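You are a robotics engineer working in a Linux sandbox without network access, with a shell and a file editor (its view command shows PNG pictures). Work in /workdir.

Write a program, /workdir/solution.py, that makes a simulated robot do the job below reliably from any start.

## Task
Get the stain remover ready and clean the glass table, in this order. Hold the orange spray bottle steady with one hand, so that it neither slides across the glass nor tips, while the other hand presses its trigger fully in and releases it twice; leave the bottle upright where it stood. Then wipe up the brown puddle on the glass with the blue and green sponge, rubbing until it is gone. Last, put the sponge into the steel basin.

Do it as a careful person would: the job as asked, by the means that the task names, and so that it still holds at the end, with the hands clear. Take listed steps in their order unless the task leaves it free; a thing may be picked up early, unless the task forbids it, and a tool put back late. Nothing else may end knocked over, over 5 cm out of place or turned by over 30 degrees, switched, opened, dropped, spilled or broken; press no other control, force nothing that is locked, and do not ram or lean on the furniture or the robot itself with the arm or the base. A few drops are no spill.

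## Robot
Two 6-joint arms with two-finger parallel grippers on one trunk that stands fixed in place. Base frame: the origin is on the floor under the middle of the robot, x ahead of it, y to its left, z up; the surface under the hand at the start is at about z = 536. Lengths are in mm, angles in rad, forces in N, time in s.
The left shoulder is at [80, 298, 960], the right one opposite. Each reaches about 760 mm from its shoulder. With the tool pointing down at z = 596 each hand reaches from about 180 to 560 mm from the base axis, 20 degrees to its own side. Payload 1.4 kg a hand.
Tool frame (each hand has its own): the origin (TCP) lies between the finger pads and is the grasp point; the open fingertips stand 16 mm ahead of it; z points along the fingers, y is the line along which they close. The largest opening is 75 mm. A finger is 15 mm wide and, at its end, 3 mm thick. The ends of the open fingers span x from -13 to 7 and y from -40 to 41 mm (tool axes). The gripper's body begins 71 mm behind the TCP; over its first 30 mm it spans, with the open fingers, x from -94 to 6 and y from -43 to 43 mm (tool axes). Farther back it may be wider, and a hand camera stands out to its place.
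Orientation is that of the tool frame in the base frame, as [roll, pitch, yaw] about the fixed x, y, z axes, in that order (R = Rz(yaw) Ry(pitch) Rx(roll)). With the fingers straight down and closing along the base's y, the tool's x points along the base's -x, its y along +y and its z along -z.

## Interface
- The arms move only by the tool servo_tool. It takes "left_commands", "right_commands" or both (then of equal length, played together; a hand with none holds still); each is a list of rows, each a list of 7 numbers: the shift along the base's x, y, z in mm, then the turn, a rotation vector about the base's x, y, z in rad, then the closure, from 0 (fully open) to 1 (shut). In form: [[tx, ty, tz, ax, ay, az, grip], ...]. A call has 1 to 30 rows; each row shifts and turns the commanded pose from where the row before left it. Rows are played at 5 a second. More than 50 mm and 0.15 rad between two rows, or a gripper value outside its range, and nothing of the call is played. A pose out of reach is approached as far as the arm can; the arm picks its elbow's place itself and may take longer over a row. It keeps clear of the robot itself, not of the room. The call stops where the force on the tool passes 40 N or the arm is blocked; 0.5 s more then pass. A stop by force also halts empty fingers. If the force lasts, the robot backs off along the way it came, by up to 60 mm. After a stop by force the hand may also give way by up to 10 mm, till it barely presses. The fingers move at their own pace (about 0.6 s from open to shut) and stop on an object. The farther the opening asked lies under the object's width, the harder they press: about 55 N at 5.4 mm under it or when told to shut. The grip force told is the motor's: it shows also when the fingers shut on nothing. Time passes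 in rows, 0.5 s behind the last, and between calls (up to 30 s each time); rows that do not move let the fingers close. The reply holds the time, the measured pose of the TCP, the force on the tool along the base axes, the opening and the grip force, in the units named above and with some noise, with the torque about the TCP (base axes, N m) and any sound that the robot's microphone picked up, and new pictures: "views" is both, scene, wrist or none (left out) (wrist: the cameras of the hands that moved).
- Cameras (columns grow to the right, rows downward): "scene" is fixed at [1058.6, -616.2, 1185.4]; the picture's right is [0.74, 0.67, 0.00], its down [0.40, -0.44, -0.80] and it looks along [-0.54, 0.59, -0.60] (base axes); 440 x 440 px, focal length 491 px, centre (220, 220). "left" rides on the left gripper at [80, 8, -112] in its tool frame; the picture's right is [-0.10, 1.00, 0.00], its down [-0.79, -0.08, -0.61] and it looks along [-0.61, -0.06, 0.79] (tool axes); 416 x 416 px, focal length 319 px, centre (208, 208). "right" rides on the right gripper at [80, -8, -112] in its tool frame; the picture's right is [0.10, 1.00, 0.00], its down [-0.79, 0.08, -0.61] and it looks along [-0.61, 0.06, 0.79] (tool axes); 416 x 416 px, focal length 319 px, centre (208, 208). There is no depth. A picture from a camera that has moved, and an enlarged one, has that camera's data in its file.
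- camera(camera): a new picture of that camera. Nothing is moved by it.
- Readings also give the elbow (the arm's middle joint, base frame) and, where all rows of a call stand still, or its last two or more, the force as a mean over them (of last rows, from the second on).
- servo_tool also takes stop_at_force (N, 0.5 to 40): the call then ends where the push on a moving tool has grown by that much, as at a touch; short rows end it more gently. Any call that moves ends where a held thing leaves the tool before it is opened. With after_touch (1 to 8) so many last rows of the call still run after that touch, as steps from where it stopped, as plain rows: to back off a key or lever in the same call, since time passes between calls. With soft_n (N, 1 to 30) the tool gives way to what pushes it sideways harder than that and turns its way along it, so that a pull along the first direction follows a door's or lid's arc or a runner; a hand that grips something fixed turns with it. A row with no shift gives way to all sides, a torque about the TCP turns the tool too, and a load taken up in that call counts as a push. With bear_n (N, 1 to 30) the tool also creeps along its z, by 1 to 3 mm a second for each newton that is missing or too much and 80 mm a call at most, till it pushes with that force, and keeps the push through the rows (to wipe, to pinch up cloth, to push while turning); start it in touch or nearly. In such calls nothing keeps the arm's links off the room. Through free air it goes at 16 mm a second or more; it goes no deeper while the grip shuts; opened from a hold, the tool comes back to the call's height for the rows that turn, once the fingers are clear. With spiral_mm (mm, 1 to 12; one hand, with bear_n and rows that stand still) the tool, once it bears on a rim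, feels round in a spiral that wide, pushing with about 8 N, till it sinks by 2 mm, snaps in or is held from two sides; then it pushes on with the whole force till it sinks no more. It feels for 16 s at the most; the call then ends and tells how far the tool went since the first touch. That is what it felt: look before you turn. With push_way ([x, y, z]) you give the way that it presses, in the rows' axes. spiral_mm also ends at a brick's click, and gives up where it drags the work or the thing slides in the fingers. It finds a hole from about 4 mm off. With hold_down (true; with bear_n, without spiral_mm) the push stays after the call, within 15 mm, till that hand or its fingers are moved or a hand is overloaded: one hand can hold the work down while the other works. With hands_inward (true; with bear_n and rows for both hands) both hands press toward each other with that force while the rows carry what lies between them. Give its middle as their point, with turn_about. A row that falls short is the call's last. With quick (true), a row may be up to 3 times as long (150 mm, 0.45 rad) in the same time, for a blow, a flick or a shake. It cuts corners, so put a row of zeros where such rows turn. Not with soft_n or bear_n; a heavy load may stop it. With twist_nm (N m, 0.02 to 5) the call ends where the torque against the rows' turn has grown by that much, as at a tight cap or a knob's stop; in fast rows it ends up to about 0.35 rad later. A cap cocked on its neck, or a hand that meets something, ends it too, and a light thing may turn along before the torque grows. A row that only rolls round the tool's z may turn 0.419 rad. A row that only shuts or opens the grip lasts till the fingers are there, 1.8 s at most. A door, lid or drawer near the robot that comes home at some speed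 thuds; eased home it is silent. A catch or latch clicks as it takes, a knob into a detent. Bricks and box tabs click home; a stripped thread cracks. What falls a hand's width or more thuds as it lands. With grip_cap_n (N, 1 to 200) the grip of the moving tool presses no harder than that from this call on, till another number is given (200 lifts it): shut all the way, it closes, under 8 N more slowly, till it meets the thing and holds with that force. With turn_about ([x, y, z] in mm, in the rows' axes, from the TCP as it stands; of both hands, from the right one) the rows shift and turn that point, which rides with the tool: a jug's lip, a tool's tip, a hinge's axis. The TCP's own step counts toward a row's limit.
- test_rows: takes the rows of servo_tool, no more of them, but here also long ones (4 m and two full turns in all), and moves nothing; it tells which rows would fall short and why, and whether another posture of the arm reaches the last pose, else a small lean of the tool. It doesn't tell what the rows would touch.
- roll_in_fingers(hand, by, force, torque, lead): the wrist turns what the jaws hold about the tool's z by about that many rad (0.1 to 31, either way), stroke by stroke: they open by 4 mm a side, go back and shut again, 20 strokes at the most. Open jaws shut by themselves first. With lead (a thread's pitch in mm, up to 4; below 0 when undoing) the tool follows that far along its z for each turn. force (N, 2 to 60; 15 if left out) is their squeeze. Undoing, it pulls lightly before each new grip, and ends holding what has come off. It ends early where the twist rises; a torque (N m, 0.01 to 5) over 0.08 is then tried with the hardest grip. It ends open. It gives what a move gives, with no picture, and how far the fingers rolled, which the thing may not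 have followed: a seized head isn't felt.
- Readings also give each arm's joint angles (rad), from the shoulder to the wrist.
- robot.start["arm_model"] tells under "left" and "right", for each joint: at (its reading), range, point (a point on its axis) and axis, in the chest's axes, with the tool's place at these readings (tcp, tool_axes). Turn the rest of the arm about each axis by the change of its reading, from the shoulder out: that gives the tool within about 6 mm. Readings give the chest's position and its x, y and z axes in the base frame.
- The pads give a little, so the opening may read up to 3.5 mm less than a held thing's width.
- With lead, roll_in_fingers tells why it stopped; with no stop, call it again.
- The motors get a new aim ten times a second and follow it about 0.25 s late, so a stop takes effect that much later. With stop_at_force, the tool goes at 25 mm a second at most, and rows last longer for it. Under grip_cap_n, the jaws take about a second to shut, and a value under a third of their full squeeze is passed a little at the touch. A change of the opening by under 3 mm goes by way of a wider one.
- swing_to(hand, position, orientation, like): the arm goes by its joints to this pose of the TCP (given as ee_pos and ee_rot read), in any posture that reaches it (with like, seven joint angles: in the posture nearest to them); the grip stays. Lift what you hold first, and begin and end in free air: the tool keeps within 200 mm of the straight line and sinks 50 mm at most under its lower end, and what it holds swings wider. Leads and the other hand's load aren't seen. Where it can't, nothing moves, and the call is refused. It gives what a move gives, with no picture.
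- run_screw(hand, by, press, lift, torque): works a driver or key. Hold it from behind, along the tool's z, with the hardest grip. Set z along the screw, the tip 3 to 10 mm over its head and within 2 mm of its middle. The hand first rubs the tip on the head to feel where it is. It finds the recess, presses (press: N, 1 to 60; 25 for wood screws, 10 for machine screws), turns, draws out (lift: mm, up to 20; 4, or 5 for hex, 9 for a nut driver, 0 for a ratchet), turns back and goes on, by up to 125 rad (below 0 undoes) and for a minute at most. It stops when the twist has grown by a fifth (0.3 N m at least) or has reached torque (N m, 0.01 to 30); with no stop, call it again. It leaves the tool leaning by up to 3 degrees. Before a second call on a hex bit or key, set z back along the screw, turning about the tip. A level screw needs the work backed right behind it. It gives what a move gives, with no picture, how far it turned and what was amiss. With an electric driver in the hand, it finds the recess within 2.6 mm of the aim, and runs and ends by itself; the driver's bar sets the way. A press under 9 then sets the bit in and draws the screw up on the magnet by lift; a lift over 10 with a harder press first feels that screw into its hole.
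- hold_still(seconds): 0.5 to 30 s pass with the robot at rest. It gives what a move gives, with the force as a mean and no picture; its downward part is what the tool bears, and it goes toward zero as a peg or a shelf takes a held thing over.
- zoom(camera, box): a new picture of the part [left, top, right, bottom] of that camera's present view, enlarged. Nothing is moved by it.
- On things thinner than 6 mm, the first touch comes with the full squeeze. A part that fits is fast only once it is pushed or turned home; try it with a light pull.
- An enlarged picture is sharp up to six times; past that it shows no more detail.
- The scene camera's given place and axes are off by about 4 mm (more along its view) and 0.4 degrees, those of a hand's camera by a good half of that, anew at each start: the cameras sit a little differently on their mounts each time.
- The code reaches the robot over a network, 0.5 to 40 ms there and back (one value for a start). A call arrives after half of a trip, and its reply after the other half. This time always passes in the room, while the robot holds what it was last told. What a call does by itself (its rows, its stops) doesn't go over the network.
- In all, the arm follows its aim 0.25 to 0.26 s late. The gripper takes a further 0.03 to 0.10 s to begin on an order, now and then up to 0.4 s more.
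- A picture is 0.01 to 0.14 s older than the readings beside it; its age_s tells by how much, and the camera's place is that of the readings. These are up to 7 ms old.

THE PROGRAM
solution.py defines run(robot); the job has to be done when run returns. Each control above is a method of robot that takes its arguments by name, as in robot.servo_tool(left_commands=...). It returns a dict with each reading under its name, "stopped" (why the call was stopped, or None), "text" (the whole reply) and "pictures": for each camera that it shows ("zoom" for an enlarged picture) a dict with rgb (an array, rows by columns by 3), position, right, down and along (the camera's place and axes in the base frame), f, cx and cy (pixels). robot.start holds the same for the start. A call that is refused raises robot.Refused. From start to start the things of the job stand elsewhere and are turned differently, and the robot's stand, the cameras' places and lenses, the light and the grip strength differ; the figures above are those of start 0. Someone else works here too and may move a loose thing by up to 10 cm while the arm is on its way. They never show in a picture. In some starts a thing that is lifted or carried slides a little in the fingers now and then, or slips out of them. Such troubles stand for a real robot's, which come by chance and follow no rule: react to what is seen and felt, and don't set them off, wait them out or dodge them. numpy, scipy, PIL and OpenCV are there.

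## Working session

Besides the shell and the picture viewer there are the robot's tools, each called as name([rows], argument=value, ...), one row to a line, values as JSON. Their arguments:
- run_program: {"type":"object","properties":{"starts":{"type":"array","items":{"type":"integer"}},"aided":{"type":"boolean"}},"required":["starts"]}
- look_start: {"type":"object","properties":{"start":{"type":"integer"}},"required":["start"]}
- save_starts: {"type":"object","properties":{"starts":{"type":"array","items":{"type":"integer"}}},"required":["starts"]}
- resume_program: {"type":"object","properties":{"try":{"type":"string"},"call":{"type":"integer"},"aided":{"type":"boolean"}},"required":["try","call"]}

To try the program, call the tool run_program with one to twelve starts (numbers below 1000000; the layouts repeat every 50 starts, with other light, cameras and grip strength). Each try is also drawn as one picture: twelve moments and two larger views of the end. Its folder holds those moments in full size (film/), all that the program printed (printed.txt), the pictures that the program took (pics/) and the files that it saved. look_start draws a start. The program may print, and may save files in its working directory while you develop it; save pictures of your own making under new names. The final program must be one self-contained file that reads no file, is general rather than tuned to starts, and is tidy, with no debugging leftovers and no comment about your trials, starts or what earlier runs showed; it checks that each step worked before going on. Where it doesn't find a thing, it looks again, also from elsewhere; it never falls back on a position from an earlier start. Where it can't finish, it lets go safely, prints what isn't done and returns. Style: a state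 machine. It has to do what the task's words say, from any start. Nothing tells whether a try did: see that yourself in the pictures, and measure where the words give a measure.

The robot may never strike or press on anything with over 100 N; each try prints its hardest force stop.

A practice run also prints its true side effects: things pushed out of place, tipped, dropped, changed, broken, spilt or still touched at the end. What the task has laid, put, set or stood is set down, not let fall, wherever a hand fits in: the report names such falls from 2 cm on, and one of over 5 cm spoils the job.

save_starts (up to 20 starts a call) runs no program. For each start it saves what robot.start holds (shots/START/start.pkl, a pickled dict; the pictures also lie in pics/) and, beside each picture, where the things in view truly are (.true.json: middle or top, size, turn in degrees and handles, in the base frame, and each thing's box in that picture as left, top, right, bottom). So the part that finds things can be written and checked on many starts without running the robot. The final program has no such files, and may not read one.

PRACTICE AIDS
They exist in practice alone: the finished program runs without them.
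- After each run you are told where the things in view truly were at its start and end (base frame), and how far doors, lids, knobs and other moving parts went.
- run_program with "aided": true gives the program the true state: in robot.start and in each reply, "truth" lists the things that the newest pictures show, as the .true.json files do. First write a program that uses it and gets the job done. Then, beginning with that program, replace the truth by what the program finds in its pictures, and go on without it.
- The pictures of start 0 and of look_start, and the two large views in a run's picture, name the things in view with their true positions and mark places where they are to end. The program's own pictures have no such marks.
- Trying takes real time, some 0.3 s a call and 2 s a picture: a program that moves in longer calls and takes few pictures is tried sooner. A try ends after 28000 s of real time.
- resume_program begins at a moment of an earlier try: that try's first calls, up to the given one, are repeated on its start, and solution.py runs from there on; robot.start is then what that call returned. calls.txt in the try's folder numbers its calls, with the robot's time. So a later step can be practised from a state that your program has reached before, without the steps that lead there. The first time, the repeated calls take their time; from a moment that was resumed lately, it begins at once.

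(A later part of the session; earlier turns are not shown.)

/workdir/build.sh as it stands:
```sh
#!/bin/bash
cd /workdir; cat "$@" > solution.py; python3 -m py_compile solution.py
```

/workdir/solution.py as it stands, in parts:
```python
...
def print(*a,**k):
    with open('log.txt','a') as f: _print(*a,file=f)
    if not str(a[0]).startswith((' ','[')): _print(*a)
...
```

```bash
cd /workdir; cp -r src /tmp/src_079; cat src/00_head.py src/10_geometry.py; cat src/30_vision.py
```

```text
"""Prime a spray bottle with two hands, wipe up a puddle with a sponge and put the sponge into a basin.

The scene camera finds the things. Each hand then homes in with its own camera by fitting the thing's outline,
which also tells how far the soft arm lies from where it reads. The job itself is the state machine `Job`.
Lengths are in mm, angles in rad and forces in N, in the robot's base frame unless told otherwise.
"""

import collections
import contextlib
import enum
import functools
import itertools
import operator
import re
from dataclasses import dataclass, replace

import cv2
import numpy as np
from scipy.optimize import least_squares
from scipy.spatial import ConvexHull
from scipy.spatial.distance import cdist
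from scipy.spatial.transform import Rotation

TABLE_Z = 536.0
X, Y, UP = np.eye(3)
last = operator.itemgetter(-1)


# --------------------------------------------------------------------------- geometry

def pose(rotation=None, position=(0, 0, 0)):
    """A 4 x 4 rigid transform."""
    result = np.eye(4)
    if rotation is not None:
        result[:3, :3] = rotation
    result[:3, 3] = position
    return result


def turn(vector):
    return Rotation.from_rotvec(np.asarray(vector, float)).as_matrix()


def turn_between(first, second):
    """The rotation vector that takes the first pose's axes to the second's."""
    return Rotation.from_matrix(second[:3, :3] @ first[:3, :3].T).as_rotvec()


def tool_axes(z, x):
    return np.column_stack([x, np.cross(z, x), z])


def apply(transform, points):
    return np.asarray(points, float) @ transform[:3, :3].T + transform[:3, 3]


def swung(transform, pivot, first, second, share=1.0):
    """The pose turned about the pivot by this share of the turn that takes the first direction to the second."""
    axis = np.cross(first, second)
    size = np.linalg.norm(axis) + 1e-12
    rotation = turn(share * np.arctan2(size, np.dot(first, second)) * axis / size)
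    return pose(rotation, pivot - rotation @ pivot) @ transform


def shifted(transform, offset):
    return pose(transform[:3, :3], transform[:3, 3] + offset)


def backed(tool, distance):
    """The tool pose drawn back along its fingers."""
    return shifted(tool, -distance * tool[:3, 2])


def raised(transform, height):
    return shifted(transform, height * UP)


def standing(x, y, yaw):
    return pose(turn(yaw * UP), (x, y, TABLE_Z))


def pointing_down(position, yaw=0.0):
    return pose(turn(yaw * UP) @ tool_axes(-UP, -X), position)


def levelled(place, pivot):
    """Where a thing stands on the table, if it shows at this place to a camera that leans about the pivot."""
    upright = swung(place, pivot, place[:3, 2], UP)
    return standing(*upright[:2, 3], heading(upright))


def heading(transform):
    return np.arctan2(transform[1, 0], transform[0, 0])


def between(first, second, share):
    return pose(turn(share * turn_between(first, second)) @ first[:3, :3],
                first[:3, 3] + share * (second[:3, 3] - first[:3, 3]))


def distance(first, second):
    return float(np.linalg.norm(first[:3, 3] - second[:3, 3]))


def angle(first, second):
    return float(np.linalg.norm(turn_between(first, second)))


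# --------------------------------------------------------------------------- pictures

class Camera:
    """A pinhole camera; its place has the picture's right, its down and the line of sight as axes."""

    def __init__(self, picture):
        axes = np.array([picture["right"], picture["down"], picture["along"]], float).T
        self.place = pose(axes, picture["position"])
        self.focal = picture["f"]
        self.centre = np.array([picture["cx"], picture["cy"]], float)
        self.size = np.array(np.shape(picture["rgb"])[1::-1])

    @property
    def origin(self):
        return self.place[:3, 3]

    @property
    def axes(self):
        return self.place[:3, :3].T

    def depth(self, points):
        return (np.asarray(points, float) - self.origin) @ self.axes[2]

    def project(self, points):
        local = (np.asarray(points, float) - self.origin) @ self.axes.T
        return self.centre + self.focal * local[..., :2] / np.maximum(local[..., 2:], 1.0)

    def ray(self, pixel):
        return np.append((pixel - self.centre) / self.focal, 1.0) @ self.axes

    def on_level(self, point, height):
        """Where the line of sight through this point meets the height."""
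        ray = point - self.origin
        return self.origin + ray * (height - self.origin[2]) / ray[2]

    def would_show(self, points, balls):
        pixels = self.project(points)
        return ((pixels > 12) & (pixels < self.size - 12)).all(1) & unblocked(self.origin, points, balls)


class View(Camera):
    """One picture, less its colour cast, with its camera; `seen` is zero where something known hides the room."""

    def __init__(self, picture, cast=1.0, fixed=False):
        super().__init__(picture)
        self.fixed = fixed
        raw = cv2.GaussianBlur(np.asarray(picture["rgb"], np.float32), (0, 0), 0.8)
        overexposed = ramp(raw.max(2, keepdims=True), 190, 245)
        self.colour = raw / np.float32(cast) ** (1 - overexposed)
        self.seen = np.ones(self.colour.shape[:2], np.float32)
        red, green, blue = cv2.split(self.colour)
        self.tints = {
            "orange": ramp(excess(red, green), 0.10, 0.22),
            "blue-green": ramp(excess(np.maximum(green, blue), red), 0.09, 0.20),
            "dark": 4 * ramp(-np.log(red + green + blue + 30), -7.0, -3.4),
        }

    def shows(self, points):
        return (self.sample(self.seen, self.project(points)) > 0.99) & (self.depth(points) > 20)

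    def sample(self, image, pixels):
        """The image at these pixels (any array of pairs); zero outside it."""
        flat = (np.asarray(pixels).reshape(-1, 2) - 0.5).astype(np.float32)
        count, width = len(flat), 1024
        grid = np.resize(flat, (count // width + 1, width, 2))
        values = cv2.remap(image, grid, None, cv2.INTER_LINEAR).reshape(-1, *image.shape[2:])
        return values[:count].reshape(np.shape(pixels)[:-1] + image.shape[2:])

    def hull(self, points):
        pixels = self.project(points)
        index = cv2.convexHull(pixels.astype(np.float32), returnPoints=False)[:, 0]
        return index, pixels[index]

    def paint(self, canvas, points, value):
        """Fills the points' hull on a canvas of the picture's size, or one with an even border round that."""
        border = (len(canvas) - len(self.seen)) / 2
        corners = np.clip(self.hull(points)[1] + border - 0.5, -20000, 20000)
        cv2.fillConvexPoly(canvas, np.round(corners * 16).astype(np.int32), value, cv2.LINE_8, 4)

    def hide(self, place, solids, margin):
        """Marks what these convex solids cover, and a margin (rad) around it, as not seen."""
        hidden = np.zeros(self.seen.shape, np.uint8)
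        for corners in solids:
            if self.depth(apply(place, corners)).min() > 5:
                self.paint(hidden, apply(place, corners), 1)
        self.seen[grown(hidden, margin * self.focal) > 0] = 0

    def hide_balls(self, balls):
        for *centre, radius in balls:
            depth = self.depth(centre)
            if depth > radius + 5:
                pixel = np.round(self.project(centre)).astype(int)
                cv2.circle(self.seen, tuple(map(int, pixel)), int(self.focal * (radius + 4) / depth), 0, -1)


def grown(mask, radius):
    return cv2.dilate(mask, disc(radius))


def disc(radius):
    return cv2.getStructuringElement(cv2.MORPH_ELLIPSE, (2 * int(radius) + 1,) * 2)


def colour_cast(greys):
    """The camera's cast, from its colours of something that is mostly grey."""
    greys = np.reshape(greys, (-1, 3)) + 1.0
    return np.median(greys / greys.mean(1, keepdims=True), 0)


def excess(first, second):
    return (first - second) / (first + second + 12)


def ramp(values, low, high):
    return np.clip((values - low) / (high - low), 0, 1).astype(np.float32)


def hand_solids(opening):
    """Convex pieces of the fingers and the palm, in the tool frame."""
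    levels = [(16, -5, 0, 3), (-20, -35, 2, 8), (-40, -55, 3, 17), (-58, -94, 4, 27), (-72, -94, 4, 27)]
    solids = [np.array([(x, s * (opening / 2 + y), z) for z, far, inner, outer in pair
                        for x in (far, 7) for y in (inner, outer)], float)
              for pair in itertools.pairwise(levels) for s in (-1, 1)]
    return solids + [np.array(list(itertools.product((-94, 7), (-66, 66), (-64, -92))), float)]


# --------------------------------------------------------------------------- shapes and their fit

REACHES = (20, 14, 10, 7, 5, 4, 3, 3)


def ring(z, a, b, power=2.0, count=32):
    steps = np.linspace(0, 2 * np.pi, count, endpoint=False)
    cos, sin = np.cos(steps), np.sin(steps)
    return np.column_stack([a * np.sign(cos) * np.abs(cos) ** (2 / power),
                            b * np.sign(sin) * np.abs(sin) ** (2 / power), np.full(count, float(z))])


def tube(radius, low, high):
    return np.vstack([ring(low, radius, radius, count=24), ring(high, radius, radius, count=24)])


def slab(profile, half_width):
    return np.array([(x, y, z) for x, z in profile for y in (-half_width, half_width)], float)


def rounded_slab(profile, half_width, radius):
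    profile = np.array(profile, float)
    edges = np.roll(profile, -1, 0) - profile
    after = np.column_stack([-edges[:, 1], edges[:, 0]]) / np.linalg.norm(edges, axis=1)[:, None]
    after *= np.sign((profile.mean(0) - profile[0]) @ after[0])
    before = np.roll(after, 1, 0)
    inward = (after + before) / (1 + (after * before).sum(1))[:, None]
    return np.vstack([slab(profile + a * radius * inward, half_width - b * radius)
                      for a, b in ((0, 1), (0.3, 0.3), (1, 0))])


@dataclass
class Shape:
    """A thing as convex parts (tinted or not, corners), standing on its origin.

    `girths` are (half width surely inside, half width surely outside, height) and `period` is the turn after
    which it looks the same. The first `lower` parts lie behind the untinted ones when it is seen from above.
    """

    parts: list
    tint: str
    middle: tuple
    balls: np.ndarray = None
    girths: tuple = ()
    period: float = 2 * np.pi
    lower: int = 0

    @property
    def solids(self):
        return [corners for _, corners in self.parts]

    @property
    def size(self):
        return np.ptp(np.vstack(self.solids), axis=0)


def bottle_shape():
    """The spray bottle, with its nozzle toward +x."""
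    body = np.vstack([ring(0, 39, 24.4, 2.6), ring(3.5, 40.8, 25.9, 2.6), ring(74, 40.8, 25.9, 2.6),
                      ring(83.5, 39.5, 23, 2.7), ring(126.5, 17.5, 16.6, 2.3), ring(136.3, 13.5, 13.5)])
    orange = [body, tube(13.5, 135, 163), tube(16.4, 161.7, 179.5), tube(11.2, 179, 195),
              slab([(44, 206), (57.5, 206), (57.5, 220.6), (44, 220.6)], 7.4),
              slab([(30, 202), (39.4, 202), (46.6, 174.5), (39.7, 174.5)], 6.1),
              slab([(38.5, 155), (43.6, 155), (46.6, 174.5), (39.7, 174.5)], 6.1)]
    crown = [(-19.7, 188.7), (-32, 213.1), (-23.7, 220.1)]
    head = [rounded_slab(crown + [(43.5, 223.7), (43.5, 202.4), (14.2, 192.8)], 12, 2.6),
            rounded_slab([(-19.7, 188.7), (-33.8, 178.4), (-40.1, 183.6)] + crown[1:], 12, 2.6)]
    balls = [(x, 0, z, 29) for x in (-15, 15) for z in (18, 45, 72)]
    balls += [(0, 0, 102, 29), (0, 0, 135, 17), (0, 0, 168, 18), (42, 0, 165, 11), (38, 0, 190, 12),
              (-30, 0, 192, 16), (-18, 0, 208, 18), (5, 0, 208, 19), (28, 0, 211, 18), (48, 0, 213, 13)]
    return Shape([(True, part) for part in orange] + [(False, part) for part in head],
                 "orange", (0, 0, 150), np.array(balls, float),
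                 girths=((18, 55, 10), (18, 55, 50), (16, 52, 80), (12, 45, 100), (8, 36, 120), (6, 30, 145)), lower=3)


def block(length, width, height):
    """The sponge, lying on a face of this length and width."""
    corner = np.linspace(0, np.pi / 2, 5)
    solid = np.array([(a * (length / 2 - 7 + radius * np.cos(t)), b * (width / 2 - 7 + radius * np.sin(t)), z)
                      for z, radius in ((0, 6), (2, 7), (height - 2, 7), (height, 6))
                      for a in (-1, 1) for b in (-1, 1) for t in corner])
    balls = list(itertools.product(*(np.linspace(15 - size / 2, size / 2 - 15, round(size / 30)) + shift
                                     for size, shift in ((length, 0), (width, 0), (height, height / 2))), [19]))
    return Shape([(True, solid)], "blue-green", (0, 0, height / 2), np.array(balls, float),
                 girths=tuple((width / 3, 66, z) for z in (0, height / 2, height)), period=np.pi)


def fingers_shape(opening):
    """The ends of both fingers, in the tool frame."""
    levels = [(14.9, -3.1, 6, 0, 2.1), (13, -6.9, 7, 0, 2.3), (-8, -25.1, 7, 0.6, 5.8), (-28, -42, 7, 2, 12.1)]
    return Shape([(True, np.array([(x, s * (opening / 2 + y), z) for z, far, near, inner, outer in pair
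                                   for x in (far, near) for y in (inner, outer)], float))
                  for pair in itertools.pairwise(levels) for s in (-1, 1)], "dark", (0, 0, 0))


BOTTLE = bottle_shape()
SPONGES = [block(94, 63.5, 32), block(94, 34, 62)]
BASIN_RADIUS, BASIN_HEIGHT, BASIN_FLOOR = 123.0, 77.0, 3.0
BASIN = Shape([(False, np.vstack([ring(0, 88, 88), ring(BASIN_HEIGHT, 125, 125)]))], "dark", (0, 0, BASIN_HEIGHT),
              np.array([(*point, 9) for z, radius in ((BASIN_HEIGHT - 6, 116), (48, 106), (22, 94))
                        for point in ring(z, radius, radius, count=36)]))


@dataclass
class Thing:
    shape: Shape
    place: np.ndarray

    @property
    def middle(self):
        return apply(self.place, self.shape.middle)

    @property
    def balls(self):
        return placed(self.place, self.shape.balls)

    def offset(self, place):
        """How far the thing would stand out from where it is, if it stood at this place."""
        return cdist(apply(place, self.shape.balls[:, :3]), self.balls[:, :3]).min(1).max()


def silhouette(view, place, parts):
    mask = np.zeros(view.seen.shape, np.uint8)
    for _, corners in parts:
        view.paint(mask, apply(place, corners), 1)
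    return mask.astype(np.float32)


def tinted_parts(shape, view, place, border=0):
    """The number of the tinted part that shows at each pixel, or zero; nearer parts are painted over farther ones."""
    numbers = np.zeros(np.add(view.seen.shape, 2 * border), np.uint8)
    parts = [(apply(place, corners), number * tint) for number, (tint, corners) in enumerate(shape.parts, 1)]
    for corners, number in sorted(parts, key=lambda part: -view.depth(part[0].mean(0))):
        view.paint(numbers, corners, number)
    return numbers


def tinted_area(shape, view, place, border=0):
    return (tinted_parts(shape, view, place, border) > 0).astype(np.float32)


def parts_found(shape, view, place):
    """How many of the tinted parts show their tint, less those that show none. Small ones tell front from back."""
    numbers = tinted_parts(shape, view, place).ravel()
    signs = ((2 * view.tints[shape.tint] - 1) * view.seen).ravel()
    return (np.bincount(numbers, signs) / (np.bincount(numbers) + 20))[1:].sum()


def cover(shape, view, place):
    """How well the tinted parts and the tint close to them cover each other, from 0 to 1."""
    mask = tinted_area(shape, view, place)
    grow = 2 * int(15 * view.focal / max(view.depth(place[:3, 3]), 50)) + 1
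    near = cv2.dilate(mask, np.ones((grow, grow), np.uint8)) * view.seen
    tint = view.tints[shape.tint]
    whole = np.maximum(tint, mask) * near + 0.3 * mask * (1 - view.seen)
    return float((tint * mask * near).sum() / whole.sum().clip(1))


def outline(shape, view, place, spacing=4.0):
    """Points of the shape (own frame) on its visible outline, their normals in the picture, and their kind.

    The kind is 1 where the tint lies inside, -1 where it lies outside and 0 for an edge without it.
    """
    points, normals, tinted = [], [], []
    for tint, corners in shape.parts:
        index, pixels = view.hull(apply(place, corners))
        edges = np.roll(pixels, -1, 0) - pixels
        lengths = np.linalg.norm(edges, axis=1) + 1e-9
        marks = np.concatenate([[0], np.cumsum(lengths)])
        along = np.arange(spacing / 2, marks[-1], max(spacing, marks[-1] / 400))
        k = np.searchsorted(marks, along, "right") - 1
        share = ((along - marks[k]) / lengths[k])[:, None]
        points.append(corners[index[k]] * (1 - share) + corners[np.roll(index, -1)[k]] * share)
        normals.append(np.column_stack([edges[k, 1], -edges[k, 0]]) / lengths[k, None])
        tinted.append(np.full(len(k), tint))
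    points, normals, tinted = np.vstack(points), np.vstack(normals), np.concatenate(tinted)
    probes = view.project(apply(place, points))[:, None] + np.array([-4, 2.5, 5])[:, None] * normals[:, None]

    def beside(parts):
        return view.sample(silhouette(view, place, parts), probes[:, 1:])

    keep, kinds = beside(shape.parts).max(1) < 0.3, tinted.astype(int)
    lower, upper = shape.parts[:shape.lower], shape.parts[shape.lower:]
    if lower and apply(np.linalg.inv(place), view.origin)[2] > points[:, 2].max():
        over = ~tinted & (beside(lower).min(1) > 0.7) & (beside(upper).max(1) < 0.3)
        keep, kinds[over] = keep | over, -1
    keep &= view.sample(view.seen, probes).min(1) > 0.99
    return points[keep], normals[keep], kinds[keep]


def find_edges(view, tint, pixels, normals, kinds, reach):
    """How far along each normal the picture's edge lies, and how sure that is."""
    steps = np.arange(-reach - 2, reach + 2.1, 0.5)
    line = pixels[:, None] + steps[None, :, None] * normals[:, None]
    tone, colour = view.sample(view.tints[tint], line), view.sample(view.colour, line)
    seen = view.sample(view.seen, line) > 0.99
    contrast = np.linalg.norm(colour[:, 2:-6] - colour[:, 6:-2], axis=2) / 60
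    drop = np.clip(kinds[:, None] * (tone[:, :-8] - tone[:, 8:]), 0, 1) * np.sqrt(contrast)
    strength = np.where(kinds[:, None] != 0, drop, contrast) * (seen[:, :-8] & seen[:, 8:])
    strength *= np.exp(-0.5 * (steps[4:-4] / reach) ** 2)
    best = strength.max(1)
    return steps[4:-4][strength.argmax(1)], np.clip(2 * best, 0, 1) * (best > 0.08)


def fit_shape(shape, view, guess, spread, reaches=REACHES):
    """Moves the guess till the shape's outline lies on the picture's edges.

    `spread` tells how far the guess may be off: three shifts (mm) and three turns (rad). Round by round, edges
    are sought within the `reaches` (pixels). Gives the place, and a score up to 1 for how well outline and tint
    were found there.
    """
    pivot = apply(guess, shape.middle)
    state = np.zeros(6)

    def moved(change):
        rotation = turn(change[3:])
        return pose(rotation, pivot + change[:3] - rotation @ pivot) @ guess

    found = 0.0
    for reach in reaches:
        place = moved(state * spread)
        points, normals, kinds = outline(shape, view, place)
        tinted = kinds != 0
        if tinted.sum() < 15:
            return guess, 0.0
        pixels = view.project(apply(place, points))
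        offsets, weights = find_edges(view, shape.tint, pixels, normals, kinds, reach)
        found = float(np.mean(((np.abs(offsets) < 2) & (weights > 0))[tinted]))
        weights = weights * np.where(tinted, 1.0, 0.7 * (reach <= 10))
        targets, scale = pixels + offsets[:, None] * normals, max(1.0, reach / 4)

        def misfit(trial):
            error = ((view.project(apply(moved(trial * spread), points)) - targets) * normals).sum(1) / scale
            return np.concatenate([0.5 * weights * error / (1 + error ** 2) ** 0.4, trial])

        state = least_squares(misfit, state, max_nfev=8).x
    place = moved(state * spread)
    return place, (found + cover(shape, view, place)) / 2 if shape.girths else found


def slide_onto(shape, view, guess, reach):
    """The guess swung about the camera, by up to `reach` pixels, onto the shape's tint."""
    border = 2 * int(reach / 2)
    mask = tinted_area(shape, view, guess, border)
    pattern = mask - 0.6 * cv2.dilate(mask, np.ones((25, 25), np.uint8)) * (1 - mask)
    image = (view.tints[shape.tint] - 0.25) * view.seen
    halved = (cv2.resize(a, None, fx=0.5, fy=0.5, interpolation=cv2.INTER_AREA) for a in (pattern, image))
    offset = border - 2 * np.array(cv2.minMaxLoc(cv2.matchTemplate(*halved, cv2.TM_CCORR))[3])
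    pixel = np.clip(view.project(apply(guess, shape.middle)), 0, view.size)
    return swung(guess, view.origin, view.ray(pixel), view.ray(pixel + offset))
```

```bash
cd /workdir; cat faults.sh dev/fault.py; ./build.sh src/[0-9]*; python3 -m pyflakes solution.py 2>&1 | head; python3 - <<'E'
import ast,re
s=open('/workdir/solution.py').read();t=ast.parse(s)
names=[n.name for n in ast.walk(t) if isinstance(n,(ast.FunctionDef,ast.ClassDef))]+[x.id for n in ast.walk(t) if isinstance(n,ast.Assign) for g in n.targets for x in ast.walk(g) if isinstance(x,ast.Name) and x.id.isupper()]+[a.asname or a.name for n in ast.walk(t) if isinstance(n,(ast.Import,ast.ImportFrom)) for a in n.names]
print([n for n in names if len(re.findall(r'\b'+n+r'\b',s))<2])
E
```

```text
#!/bin/bash
cd /workdir; sed "s/FAULTS_HERE/$1/" dev/fault.py > /tmp/fault.py; ./build.sh src/[0-9]* dev/log.py /tmp/fault.py


# ---- DEV FAULTS
_FAULTS=FAULTS_HERE
_done=set()
def _rng(job): return np.random.default_rng(int(abs(job.rig.robot.start['left_ee_pos'][0]*1000+job.rig.robot.start['right_ee_pos'][1]*77)))
def _once(n):
    if n in _FAULTS and n not in _done: _done.add(n);return True
def _moved(job,thing,lo=45,hi=100):
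    r=_rng(job)
    for _ in range(100):
        a=r.uniform(0,6.28);d=r.uniform(lo,hi)*np.array([np.cos(a),np.sin(a),0])
        P=shifted(thing.place@pose(turn(r.uniform(-.3,.3)*UP)),d)
        if 350<P[0,3]<640 and gaps(placed(P,thing.shape.balls),job.scout.obstacles(but=thing)).min()>25: break
    print('FAULT belief shifted by',d);return P,d
def _after(name,fault,act):
    f=getattr(Job,name)
    def g(self,*a,**k):
        r=f(self,*a,**k)
        if fault in _FAULTS and fault not in _done and act(self,r,*a) is not False: _done.add(fault)
        return r
    setattr(Job,name,g)
def _b(job,r): job.scout.bottle.place=_moved(job,job.scout.bottle)[0]
_after('survey','bottle',_b)
def _s(job,r): job.scout.sponge.place=_moved(job,job.scout.sponge)[0]
_after('find_puddle','sponge',_s)
def _bl(job,r):
    if r is not State.HOLD: return False
    P,d=_moved(job,job.scout.bottle,25,70)
    for h in job.rig.hands:
        with contextlib.suppress(Setback): h.travel(shifted(h.tool,d),job.scout.obstacles())
    job.scout.bottle.place=P
_after('aim','bottle_late',_bl)
def _sl(job,r,hand,thing,*a):
    if thing is not job.scout.sponge or not r: return False
    P,d=_moved(job,thing,25,90)
    with contextlib.suppress(Setback): hand.travel(shifted(hand.tool,d),job.scout.obstacles())
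    thing.place=P
_after('come_near','sponge_late',_sl)
def _ba(job,r):
    if r is not State.STOW: return False
    job.scout.basin=Thing(BASIN,_moved(job,job.scout.basin,40,90)[0])
_after('pick','basin',_ba)
def _drop(hand):
    print('FAULT drop at',hand.tool[:3,3]);c=hand.closure;n=hand.name+'_commands'
    hand.rig.call('servo_tool',**{n:[[0]*6+[0]]*4})
    if hand.tool[2,3]<TABLE_Z+50:
        hand.rig.call('servo_tool',**{n:[[0,0,20,0,0,0,0]]*3});hand.command=hand.reported
    hand.rig.call('servo_tool',**{n:[[0]*6+[c]]*4})
    raise Setback('the held thing left the tool (faked)')
_fo2=Hand.follow
_state=[None]
def _st(name):
    f=getattr(Job,name)
    def g(self): _state[0]=name;return f(self)
    setattr(Job,name,g)
for _n in('wipe','hand_over','stow','pick','survey'): _st(_n)
def follow(self,path,closures=None,touching=False,**k):
    if self.load and len(path)>7:
        if _once(f"drop_{_state[0]}{'_rub' if touching else ''}"):
            _fo2(self,path[:len(path)//2],None,touching,**k);_drop(self)
        if _once(f"stop_{_state[0]}{'_rub' if touching else ''}"):
            _fo2(self,path[:len(path)//2],None,touching,**k);raise Setback('stopped (faked)')
    return _fo2(self,path,closures,touching,**k)
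Hand.follow=follow
python3.13: No module named pyflakes
[]
```

```bash
cd /workdir; ./faults.sh "['bottle_late','sponge_late','drop_wipe','drop_stow','basin']"
```

```text
(no output)
```

run_program(starts=[902,904,909,917,923,928], aided=true)

```text
start 902: the program ran to its end; ended at 448 s after 473 calls; force stops 0; side effects: sponge was laid on the spill, not wiped over it; picture: runs/080_start902/film.png
truly, at the start (base frame, mm): small spray bottle middle [602.0, 59.0, 648.0], turned 176.0 degrees; small spray bottle trigger middle [633.0, 57.0, 716.0], turned to -0.0 degrees (shut 0.0, open 20.0); sponge middle [578.0, 272.0, 552.0]; steel basin middle [570.0, -215.0, 575.0], turned 32.0 degrees
truly, at the end (base frame, mm): small spray bottle middle [603.0, 60.0, 648.0], turned 175.0 degrees; small spray bottle trigger middle [633.0, 57.0, 716.0], turned to -0.0 degrees (shut 0.0, open 20.0); sponge middle [457.0, 385.0, 552.0]; steel basin middle [570.0, -215.0, 575.0], turned 32.0 degrees
truly, parts that move: small spray bottle trigger turns from 0 (shut) to 20 (open) degrees: -0 at the start, -0 to 20 on the way, -0 at the end
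FAULT belief shifted by [-46.8  16.    0. ]
Setback while taking hold of the bottle: the thing has been moved
FAULT belief shifted by [-57.1  19.5   0. ]
Setback while picking up the sponge: the thing has been moved
Setback while wiping: the left arm has no free route
FAULT drop at [452.9 413.8 614.5]
Setback while wiping: the held thing left the tool (faked)
Setback while picking up the sponge: no hand reaches the sponge
Setback while wiping: the left arm fell short
Setback while wiping: the left arm has no free route
Setback while wiping: the left arm stopped in row 4 (left hand): the held thing left the tool; the commanded pose is now the measured one
Not done: the puddle is not gone; the sponge is not in the basin.

start 904: the program ran to its end; ended at 321 s after 274 calls; force stops 0; side effects: none; picture: runs/080_start904/film.png
truly, at the start (base frame, mm): small spray bottle middle [534.0, -51.0, 648.0], turned 15.0 degrees; small spray bottle trigger middle [505.0, -59.0, 716.0], turned to -0.0 degrees (shut 0.0, open 20.0); sponge middle [492.0, 289.0, 552.0]; steel basin middle [508.0, -353.0, 575.0], turned -135.0 degrees
truly, at the end (base frame, mm): small spray bottle middle [534.0, -50.0, 648.0], turned 15.0 degrees; small spray bottle trigger middle [504.0, -58.0, 716.0], turned to -0.0 degrees (shut 0.0, open 20.0); sponge middle [507.0, -350.0, 556.0]; steel basin middle [508.0, -353.0, 575.0], turned -135.0 degrees
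truly, parts that move: small spray bottle trigger turns from 0 (shut) to 20 (open) degrees: -0 at the start, -0 to 20 on the way, -0 at the end
FAULT belief shifted by [-31.8 -12.7   0. ]
Setback while taking hold of the bottle: the thing has been moved
FAULT belief shifted by [-35.6 -14.2   0. ]
Setback while picking up the sponge: the thing has been moved
FAULT belief shifted by [-46.7 -18.6   0. ]
FAULT drop at [ 397.7 -206.7  693.4]
Setback while putting the sponge into the basin: the held thing left the tool (faked)
The job is done.

start 909: the program ran to its end; ended at 351 s after 328 calls; force stops 0; side effects: sponge was dropped, not set down; sponge was let fall 14 cm into its place; picture: runs/080_start909/film.png
truly, at the start (base frame, mm): small spray bottle middle [597.0, 39.0, 648.0], turned 55.0 degrees; small spray bottle trigger middle [579.0, 14.0, 716.0], turned to -0.0 degrees (shut 0.0, open 20.0); sponge middle [482.0, 255.0, 552.0]; steel basin middle [467.0, -302.0, 575.0], turned -13.0 degrees
truly, at the end (base frame, mm): small spray bottle middle [598.0, 41.0, 648.0], turned 54.0 degrees; small spray bottle trigger middle [580.0, 16.0, 716.0], turned to -0.0 degrees (shut 0.0, open 20.0); sponge middle [438.0, -269.0, 558.0]; steel basin middle [467.0, -302.0, 575.0], turned -13.0 degrees
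truly, parts that move: small spray bottle trigger turns from 0 (shut) to 20 (open) degrees: -0 at the start, -0 to 20 on the way, -0 at the end
FAULT belief shifted by [-65.3 -24.4   0. ]
Setback while taking hold of the bottle: the thing has been moved
FAULT belief shifted by [-83.9 -31.4   0. ]
Setback while picking up the sponge: the left hand does not see the blue-green thing where it was
FAULT drop at [402.8 150.8 598.2]
Setback while wiping: the held thing left the tool (faked)
FAULT belief shifted by [-84.  -31.4   0. ]
FAULT drop at [ 411.7 -232.   698.7]
Setback while putting the sponge into the basin: the held thing left the tool (faked)
The job is done.

start 917: the program ran to its end; ended at 364 s after 329 calls; force stops 0; side effects: none; picture: runs/080_start917/film.png
truly, at the start (base frame, mm): small spray bottle middle [541.0, 5.0, 648.0], turned -124.0 degrees; small spray bottle trigger middle [559.0, 30.0, 716.0], turned to -0.0 degrees (shut 0.0, open 20.0); sponge middle [508.0, 403.0, 552.0]; steel basin middle [632.0, -209.0, 575.0], turned -54.0 degrees
truly, at the end (base frame, mm): small spray bottle middle [541.0, 6.0, 648.0], turned -124.0 degrees; small spray bottle trigger middle [559.0, 32.0, 716.0], turned to -0.0 degrees (shut 0.0, open 20.0); sponge middle [621.0, -203.0, 556.0]; steel basin middle [632.0, -209.0, 575.0], turned -54.0 degrees
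truly, parts that move: small spray bottle trigger turns from 0 (shut) to 20 (open) degrees: -0 at the start, -0 to 20 on the way, -0 at the end
FAULT belief shifted by [-48.6  42.1   0. ]
Setback while taking hold of the bottle: the right hand does not see the orange thing where it was
FAULT belief shifted by [-61.9  53.6   0. ]
Setback while picking up the sponge: the thing has been moved
FAULT drop at [439.9 213.3 595.4]
Setback while wiping: the held thing left the tool (faked)
FAULT belief shifted by [-66.5  11.6   0. ]
FAULT drop at [ 413.5 -125.1  695.5]
Setback while putting the sponge into the basin: the held thing left the tool (faked)
The job is done.

start 923: the program ran to its end; ended at 433 s after 352 calls; force stops 0; side effects: none; picture: runs/080_start923/film.png
truly, at the start (base frame, mm): small spray bottle middle [517.0, 49.0, 648.0], turned -90.0 degrees; small spray bottle trigger middle [517.0, 79.0, 716.0], turned to -0.0 degrees (shut 0.0, open 20.0); sponge middle [414.0, 334.0, 552.0]; steel basin middle [578.0, -229.0, 575.0], turned 128.0 degrees
truly, at the end (base frame, mm): small spray bottle middle [519.0, 48.0, 648.0], turned -106.0 degrees; small spray bottle trigger middle [527.0, 78.0, 716.0], turned to -0.0 degrees (shut 0.0, open 20.0); sponge middle [569.0, -218.0, 556.0]; steel basin middle [578.0, -229.0, 575.0], turned 128.0 degrees
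truly, parts that move: small spray bottle trigger turns from 0 (shut) to 20 (open) degrees: -0 at the start, -0 to 20 on the way, -0 at the end
FAULT belief shifted by [29.2 55.9  0. ]
FAULT belief shifted by [37.1 70.9  0. ]
Setback while picking up the sponge: the left hand does not see the blue-green thing where it was
FAULT drop at [367.5 178.8 601.2]
Setback while wiping: the held thing left the tool (faked)
Setback while picking up the sponge: the thing has been moved
Setback while picking up the sponge: the thing has been moved
FAULT belief shifted by [38.1 72.9  0. ]
FAULT drop at [ 417.5 -128.1  639.1]
Setback while putting the sponge into the basin: the held thing left the tool (faked)
Not done: the bottle has not stayed in its place.

start 928: the program ran to its end; ended at 492 s after 464 calls; force stops 0; side effects: none; picture: runs/080_start928/film.png
truly, at the start (base frame, mm): small spray bottle middle [554.0, 195.0, 648.0], turned -54.0 degrees; small spray bottle trigger middle [536.0, 219.0, 716.0], turned to -0.0 degrees (shut 0.0, open 20.0); sponge middle [573.0, 323.0, 552.0]; steel basin middle [551.0, -225.0, 575.0], turned 146.0 degrees
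truly, at the end (base frame, mm): small spray bottle middle [553.0, 193.0, 648.0], turned -54.0 degrees; small spray bottle trigger middle [535.0, 218.0, 716.0], turned to -0.0 degrees (shut 0.0, open 20.0); sponge middle [542.0, -227.0, 556.0]; steel basin middle [551.0, -225.0, 575.0], turned 146.0 degrees
truly, parts that move: small spray bottle trigger turns from 0 (shut) to 20 (open) degrees: -0 at the start, -0 to 20 on the way, -0 at the end
FAULT belief shifted by [-39.8 -23.4   0. ]
Setback while taking hold of the bottle: the left hand does not see the orange thing where it was
Setback while working the trigger: the trigger did not go fully in
FAULT belief shifted by [-53.3  -4.    0. ]
Setback while picking up the sponge: the left hand does not see the blue-green thing where it was
FAULT drop at [405.3 252.1 597.5]
Setback while wiping: the held thing left the tool (faked)
Setback while picking up the sponge: no hand reaches the sponge
FAULT belief shifted by [-54.7 -32.2   0. ]
FAULT drop at [ 457.7 -135.9  695.2]
Setback while putting the sponge into the basin: the held thing left the tool (faked)
The job is done.
```

```bash
cd /workdir; ls; ls runs | tail -20; wc -l src/*; cat runs/080_start902/printed.txt; echo; cat runs/080_start902/log.txt | head -150
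```

```text
__pycache__
a.png
build.sh
dev
faults.sh
m0.png
m1.png
m2.png
pics
rect.py
runs
shots
solution.py
src
start0
summ.py
078_start817
078_start824
079_start805
079_start806
079_start811
079_start814
079_start815
079_start816
079_start818
079_start819
079_start823
079_start826
079_start828
079_start855
080_start902
080_start904
080_start909
080_start917
080_start923
080_start928
    7 src/00_head.py
  101 src/10_geometry.py
  205 src/20_arm.py
  378 src/30_vision.py
  140 src/40_finding.py
  335 src/50_motion.py
  181 src/60_grasps.py
  156 src/62_sponge.py
  168 src/65_scout.py
  390 src/70_job.py
 2061 total
FAULT belief shifted by [-46.8  16.    0. ]
Setback while taking hold of the bottle: the thing has been moved
FAULT belief shifted by [-57.1  19.5   0. ]
Setback while picking up the sponge: the thing has been moved
Setback while wiping: the left arm has no free route
FAULT drop at [452.9 413.8 614.5]
Setback while wiping: the held thing left the tool (faked)
Setback while picking up the sponge: no hand reaches the sponge
Setback while wiping: the left arm fell short
Setback while wiping: the left arm has no free route
Setback while wiping: the left arm stopped in row 4 (left hand): the held thing left the tool; the commanded pose is now the measured one
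Not done: the puddle is not gone; the sponge is not in the basin.

[0] t=0 survey
     [8] fit orange 224 scene [593.7  76. ] 0.88
     [9] rim [ 570. -204.] 0.69
     [10] rim [ 566. -208.] 0.63
     [12] fit blue-green 32 scene [732. 370.] 0.49
     [12] fit blue-green 62 scene [738.6 339.7] 0.44
     [13] fit blue-green 32 scene [860.4 573.1] 0.43
     [13] fit blue-green 62 scene [816.  589.4] 0.41
     [14] fit blue-green 32 scene [576.6 292.2] 0.90
     [14] fit blue-green 62 scene [560.5 270.1] 0.63
    bottle [593.7  76. ] err[-0.  16.5] -0d basin [ 566. -208.] err[-4.  7.] 0d sponge [576.6 292.2] err[-1.4 20.2] 0d B[602.0, 59.0, 648.0] 176.0 0
[14] t=4 aim
     [18] fit orange 224 scene [593.7  76. ] 0.88
     [19] see left orange [0.88, 0.88] c0.82 d[ -0.1 -13.6   7.5] r[-0.6 -3.  -0.1] rel[-56.5 127.1 219.4] sh[0. 0. 0.] tw[0. 0. 0.]
     [23] fit orange 224 scene [593.7  76. ] 0.88
     [24] see right orange [0.83, 0.84] c0.85 d[-0.5 -7.7  6. ] r[ 3.1 -0.6 -1.1] rel[-133.9    3.7  204. ] sh[0. 0. 0.] tw[0. 0. 0.]
FAULT belief shifted by [-46.8  16.    0. ]
[28] t=20 take_hold
     home right [-10.3   0.  210.8] z [0.87, 0.0, -0.5]  room0.62 gap58
     [31] see right orange [0.52, 0.59] c0.74 d[ 15.5 -15.3  14.5] r[-0.8 -5.  -4.4] rel[-70.9   8.2 227.2] sh[ 0.8  8.  -5.4] tw[-3.1  0.6  1.1]
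    bottle [546.9  92.1] err[-46.8  32.5] 0d basin [ 566. -208.] err[-4.  7.] 0d sponge [576.6 292.2] err[-1.4 20.2] 0d B[602.0, 59.0, 648.0] 176.0 0 holder right 75.2 0.1
Setback while taking hold of the bottle: the thing has been moved
     [33] fit orange 224 scene [593.7  76. ] 0.88
     [33] rim [ 570. -204.] 0.69
     [34] rim [ 568. -206.] 0.64
[43] t=38 survey
     [45] fit orange 224 scene [593.7  76. ] 0.88
     [46] rim [ 570. -204.] 0.69
     [47] rim [ 568. -206.] 0.64
     [49] fit blue-green 32 scene [733.2 374.1] 0.49
     [49] fit blue-green 62 scene [738.4 338.8] 0.43
     [50] fit blue-green 32 scene [858.2 567.9] 0.43
     [50] fit blue-green 62 scene [842.5 569.5] 0.40
     [51] fit blue-green 32 scene [576.6 292.2] 0.90
     [51] fit blue-green 62 scene [560.5 270.1] 0.63
    bottle [593.7  76. ] err[-0.  16.4] -0d basin [ 568. -206.] err[-2.  9.] 0d sponge [576.6 292.2] err[-1.4 20.2] 0d B[602.0, 59.0, 648.0] 176.0 0
[51] t=38 aim
     [55] fit orange 224 scene [593.7  76. ] 0.88
     [56] see left orange [0.83, 0.82] c0.78 d[-0.5 -5.9  0.4] r[-0.1  0.5 -0.1] rel[-27.2  94.8 248.6] sh[ 3.4 12.8 -3.6] tw[0.6 3.  0.1]
     [60] fit orange 224 scene [593.7  76. ] 0.88
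     [61] see right orange [0.81, 0.81] c0.84 d[0.3 2.5 4.4] r[ 1.1 -4.7  0.3] rel[-125.5   -4.3  142.1] sh[ 0.8  8.  -5.4] tw[-3.1  0.6  1.1]
[61] t=50 take_hold
     home right [-19.    0.  207.2] z [1.0, 0.0, -0.0]  room0.27 gap15
     [64] see right orange [0.92, 0.91] c0.84 d[-11.4  -5.8   4.9] r[0.1 3.3 1. ] rel[-67.3   6.6 195.8] sh[-0.6  6.   0.3] tw[-4.2  5.3  0.9]
     [66] see right orange [0.89] c0.81 d[0.6 0.4 1.9] r[0.2 0.3 0.3] rel[-60.5  -0.6 203.5] sh[-0.6  6.   0.3] tw[-4.2  5.3  0.9]
     [69] see right orange [0.91] c0.82 d[-0.  -1.1  3.7] r[-0.3  0.3 -0.2] rel[-19.4   1.3 203.7] sh[-0.6  6.   0.3] tw[-4.2  5.3  0.9]
     [74] see right orange [0.91] c0.83 d[ 0.3 -0.6  0.3] r[ 0.   0.1 -0.1] rel[-19.5   1.2 207.4] sh[-0.6  6.   0.3] tw[-4.2  5.3  0.9]
     miss [-0.2  1.2 -0.5] [ 0.3 -0.1 -0. ]
    bottle [593.7  76. ] err[-0.  16.4] -0d basin [ 568. -206.] err[-2.  9.] 0d sponge [576.6 292.2] err[-1.4 20.2] 0d B[602.0, 59.0, 648.0] 176.0 0 holder right 23.9 47.8
[77] t=67 reach_trigger
     [78] see left orange [0.82, 0.82] c0.77 d[ 1.  -0.5 -1.2] r[0.5 0.3 0.1] rel[-28.2  95.5 248.7] sh[ 2.8 18.4 -3.9] tw[0.7 2.5 0.2]
     [82] see left orange [0.76, 0.76] c0.73 d[-1.3  2.3  3.2] r[-0.5 -0.2 -1.3] rel[  2.9  43.6 196.8] sh[ 1.6 19.7 -3.6] tw[0.2 2.2 0.1]
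     home left [ 14.1   4.7 167. ] z [0.19, -0.74, -0.64] (+1, 40,-14, 20) m 6.2 room0.07 gap10
     [86] see left orange [0.75, 0.75] c0.73 d[-0.   3.1 -0.4] r[-0.1 -0.1  0.2] rel[  4.2  41.8 201.5] sh[ 2.1 17.2 -6.5] tw[0.7 2.4 1.4]
     [88] see left orange [0.74] c0.70 d[-0.7 -2.8  0. ] r[-0.   0.  -0.3] rel[  7.4  38.2 192.8] sh[ 2.1 17.2 -6.5] tw[0.7 2.4 1.4]
     [92] see left orange [0.74] c0.67 d[ 0.   0.7 -1.5] r[-0.1  0.2  0.2] rel[ 10.3  21.6 182.1] sh[ 2.1 17.2 -6.5] tw[0.7 2.4 1.4]
     [100] see left orange [0.66] c0.53 d[ 0.7 -1.3  2.2] r[-0.1 -0.1 -0. ] rel[ 11.7   6.2 160. ] sh[ 2.1 17.2 -6.5] tw[0.7 2.4 1.4]
     [104] see left orange [0.68] c0.54 d[ 0.  -0.4 -0.4] r[-0.1 -0.1  0.1] rel[ 14.    5.5 167.7] sh[ 2.1 17.2 -6.5] tw[0.7 2.4 1.4]
     miss [-0.  -0.1 -1. ] [0.3 0.4 0.1]
    B[602.0, 59.0, 648.0] 176.0 0
[104] t=84 pump
     trigger 56.8 26.7 66.6 55.9 20.0 [602.0, 59.0, 649.0]
     trigger 75.3 0.0 66.6 55.9 -0.0 [601.0, 59.0, 649.0]
     [111] see left orange [0.72] c0.59 d[-1.6 -0.4 -0.9] r[-0.2 -0.6 -0.2] rel[ 15.8   4.4 168.2] sh[ 2.1 17.2 -6.5] tw[0.7 2.4 1.4]
     [118] see left orange [0.7] c0.56 d[0.3 0.9 1.1] r[ 0.  -0.1 -0.1] rel[ 14.7   4.5 165.6] sh[ 2.1 17.2 -6.5] tw[0.7 2.4 1.4]
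    B[601.0, 59.0, 649.0] 175.0 1
[118] t=98 pump
     trigger 57.6 26.0 66.6 55.9 20.0 [601.0, 61.0, 649.0]
     trigger 74.9 0.1 66.6 55.9 -0.0 [601.0, 60.0, 649.0]
    B[601.0, 60.0, 649.0] 175.0 1
[124] t=105 release
   ! swing moved 128 4.6
     [139] fit orange 224 scene [594.   77.1] 0.88
    bottle [594.   77.1] err[-0.7 16.4] 0d basin [ 568. -206.] err[-2.  9.] 0d sponge [576.6 292.2] err[-1.4 20.2] 0d B[603.0, 60.0, 648.0] 175.0 0
[139] t=128 find_puddle
    stains 7832 [173.1 506.9 536. ]
[141] t=128 pick
     [145] fit blue-green 32 scene [860.3 572.9] 0.43
     [146] fit blue-green 32 scene [733.  373.1] 0.49
     [147] fit blue-green 32 scene [576.3 292.2] 0.84
     [148] see left blue-green [0.96, 0.96] c0.92 d[ 0.2 -5.4 -7.6] r[-0.7  1.8 -0.9] rel[-64.2   8.5 132.3] sh[ 2.1 17.2 -6.5] tw[0.7 2.4 1.4]
FAULT belief shifted by [-57.1  19.5   0. ]
     home left [-5.5  0.  22.4] z [0.34, 0.0, -0.94]  room0.68 gap292
     [153] see left blue-green [0.07, 0.64] c0.74 d[ 47.  -20.6  16. ] r[ -0.1 -12.6  -7.4] rel[-43.2  33.2  71.9] sh[-1.2 20.4 -0.9] tw[1.4 0.7 2.3]
Setback while picking up the sponge: the thing has been moved
     [155] fit orange 224 scene [594.   77.1] 0.88
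     [155] rim [ 570. -204.] 0.69
     [156] rim [ 568. -206.] 0.64
[162] t=146 survey
     [164] fit orange 224 scene [594.   77.1] 0.88
     [165] rim [ 570. -204.] 0.69
     [166] rim [ 568. -206.] 0.64
     [168] fit blue-green 32 scene [733.2 373.9] 0.49
     [168] fit blue-green 62 scene [738.6 340. ] 0.43
     [169] fit blue-green 32 scene [867.5 590.6] 0.42
     [169] fit blue-green 62 scene [817.  593.4] 0.41
     [170] fit blue-green 32 scene [576.6 292.2] 0.90
     [170] fit blue-green 62 scene [560.4 270. ] 0.64
    bottle [594.   77.1] err[-0.7 16.4] 0d basin [ 568. -206.] err[-2.  9.] 0d sponge [576.6 292.2] err[-1.4 20.2] 0d B[603.0, 60.0, 648.0] 175.0 0
[170] t=146 pick
     [174] fit blue-green 32 scene [733.3 374. ] 0.49
     [175] fit blue-green 32 scene [857.6 566.4] 0.42
     [176] fit blue-green 32 scene [576.7 291.9] 0.85
     [177] see left blue-green [0.96, 0.95] c0.92 d[-0.5 -0.7 -0. ] r[-0.4  0.4 -0. ] rel[-65.6   4.  125.6] sh[-1.2 20.4 -0.9] tw[1.4 0.7 2.3]
     home left [-5.5  0.  22.4] z [0.34, 0.0, -0.94]  room0.25 gap290
     [180] see left blue-green [0.96, 0.96] c0.93 d[0.2 2.3 1.2] r[0.4 0.4 0.2] rel[-28.2  -1.1  72.1] sh[-1.3 20.3 -1.5] tw[1.7 0.3 2.4]
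     [182] see left blue-green [0.96] c0.94 d[-0.4 -0.2 -0.5] r[ 0.1 -0.   0.1] rel[-18.1  -0.   55.5] sh[-1.3 20.3 -1.5] tw[1.7 0.3 2.4]
     [184] see left blue-green [0.94] c0.91 d[-0.3 -0.6 -0.1] r[ 0.   0.1 -0.1] rel[-5.   0.1 22.2] sh[-1.3 20.3 -1.5] tw[1.7 0.3 2.4]
     miss [-0.4  0.1  0.4] [-0.1 -0.3  0.4]
    left 38.1 8.2 shift[-1.3 20.3 -2. ] twist[ 1.2 -0.2  2.4]
[187] t=165 wipe
     [189] fit orange 224 scene [594.   77.1] 0.88
     [189] rim [ 570. -204.] 0.69
     [190] rim [ 568. -206.] 0.64
     wipe plan 1958 covered 1.0 rows 180
   ! text 191 test_rows left hand would fall short: row 25, 26, 27, 28, 29 (row 25: the arm would meet the robot's body; short by 4.0 mm and 0.0 rad; no clear posture reaches the last pose from here; it does with the tool turned by [-0.227, 0.1
   ! text 192 test_rows left hand would fall short: row 26, 27, 28, 29, 30 (row 26: the arm would meet the robot's body; short by 4.0 mm and 0.0 rad; no clear posture reaches the last pose from here; it does with the tool turned by [-0.227, 0.1
   ! text 193 test_rows left hand would fall short: row 23, 24 (row 23: the arm would meet the robot's body; short by 14.0 mm and 0.017 rad; no clear posture reaches the last pose from here; it does with the tool turned by [-0.227, 0.14, 0.0] r
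   ! text 194 test_rows left hand would fall short: row 23, 24 (row 23: the arm would meet the robot's body; short by 14.0 mm and 0.0 rad; no clear posture reaches the last pose from here; it does with the tool turned by [-0.227, 0.14, 0.0] rad
   ! text 195 test_rows left hand would fall short: row 20, 21 (row 20: the arm would meet the robot's body; short by 12.0 mm and 0.0 rad; no clear posture reaches the last pose from here; it does with the tool turned by [-0.227, 0.14, 0.0] rad
   ! text 196 test_rows left hand would fall short: row 23, 24 (row 23: the arm would meet the robot's body; short by 13.0 mm and 0.017 rad; no clear posture reaches the last pose from here; it does with the tool turned by [-0.227, 0.14, 0.0] r
    B[603.0, 60.0, 648.0] 175.0 0 left 38.1 8.2 shift[-1.3 20.3 -2. ] twist[ 1.2 -0.2  2.4]
Setback while wiping: the left arm has no free route
     [198] fit orange 224 scene [594.   77.1] 0.88
     [198] rim [ 570. -204.] 0.69
     [199] rim [ 568. -206.] 0.64
     held sponge: believed [578.1 293.8 598.5] true [580.0, 272.0, 596.0]
     set down at [577.6 293.3 552.3] tip 1 gap 291
[211] t=180 survey
     [213] fit orange 224 scene [594.   77.1] 0.88
     [214] rim [ 570. -204.] 0.68
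     [215] rim [ 568. -206.] 0.64
     [217] fit blue-green 32 scene [860.2 572.7] 0.43
     [217] fit blue-green 62 scene [815.8 589.4] 0.40
     [218] fit blue-green 32 scene [733.3 374. ] 0.49
     [218] fit blue-green 62 scene [739. 341.] 0.44
     [219] fit blue-green 32 scene [578.2 292.3] 0.90
     [219] fit blue-green 62 scene [562.  270.3] 0.64
    bottle [594.   77.1] err[-0.7 16.4] 0d basin [ 568. -206.] err[-2.  9.] 0d sponge [578.2 292.3] err[-1.8 20.3] 1d B[603.0, 60.0, 648.0] 175.0 0
[219] t=180 pick
     [223] fit blue-green 32 scene [860.2 572.6] 0.43
     [224] fit blue-green 32 scene [733.3 373.9] 0.49
     [225] fit blue-green 32 scene [839.1 308.7] 0.43
     [226] see left blue-green [0.95, 0.95] c0.92 d[-0.9 -2.   0.2] r[0.  0.5 0.3] rel[-96.7   6.2  97.6] sh[-1.3 20.3 -2. ] tw[ 1.2 -0.2  2.4]
     home left [-6.3  0.  21.8] z [0.64, 0.0, -0.77]  room0.59 gap261
     [229] see left blue-green [0.93, 0.93] c0.89 d[-0.4  2.8 -0.2] r[-0.  -0.1 -0.2] rel[-43.5  -2.1  63.6] sh[-1.4 22.8 -2.9] tw[ 1.2 -0.7  2.1]
     [231] see left blue-green [0.92] c0.88 d[-0.4 -0.4 -0.6] r[-0.   0.3  0.1] rel[-28.    1.   48.9] sh[-1.4 22.8 -2.9] tw[ 1.2 -0.7  2.1]
     [233] see left blue-green [0.9] c0.85 d[-0.6  0.  -0.6] r[0.2 0.1 0.3] rel[-5.7 -1.6 22.2] sh[-1.4 22.8 -2.9] tw[ 1.2 -0.7  2.1]
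     miss [-0.7 -1.6  0. ] [-0.1 -0.5 -0. ]
    left 38.0 7.0 shift[-1.4 22.8 -1.5] twist[ 1.  -1.   2.1]
```

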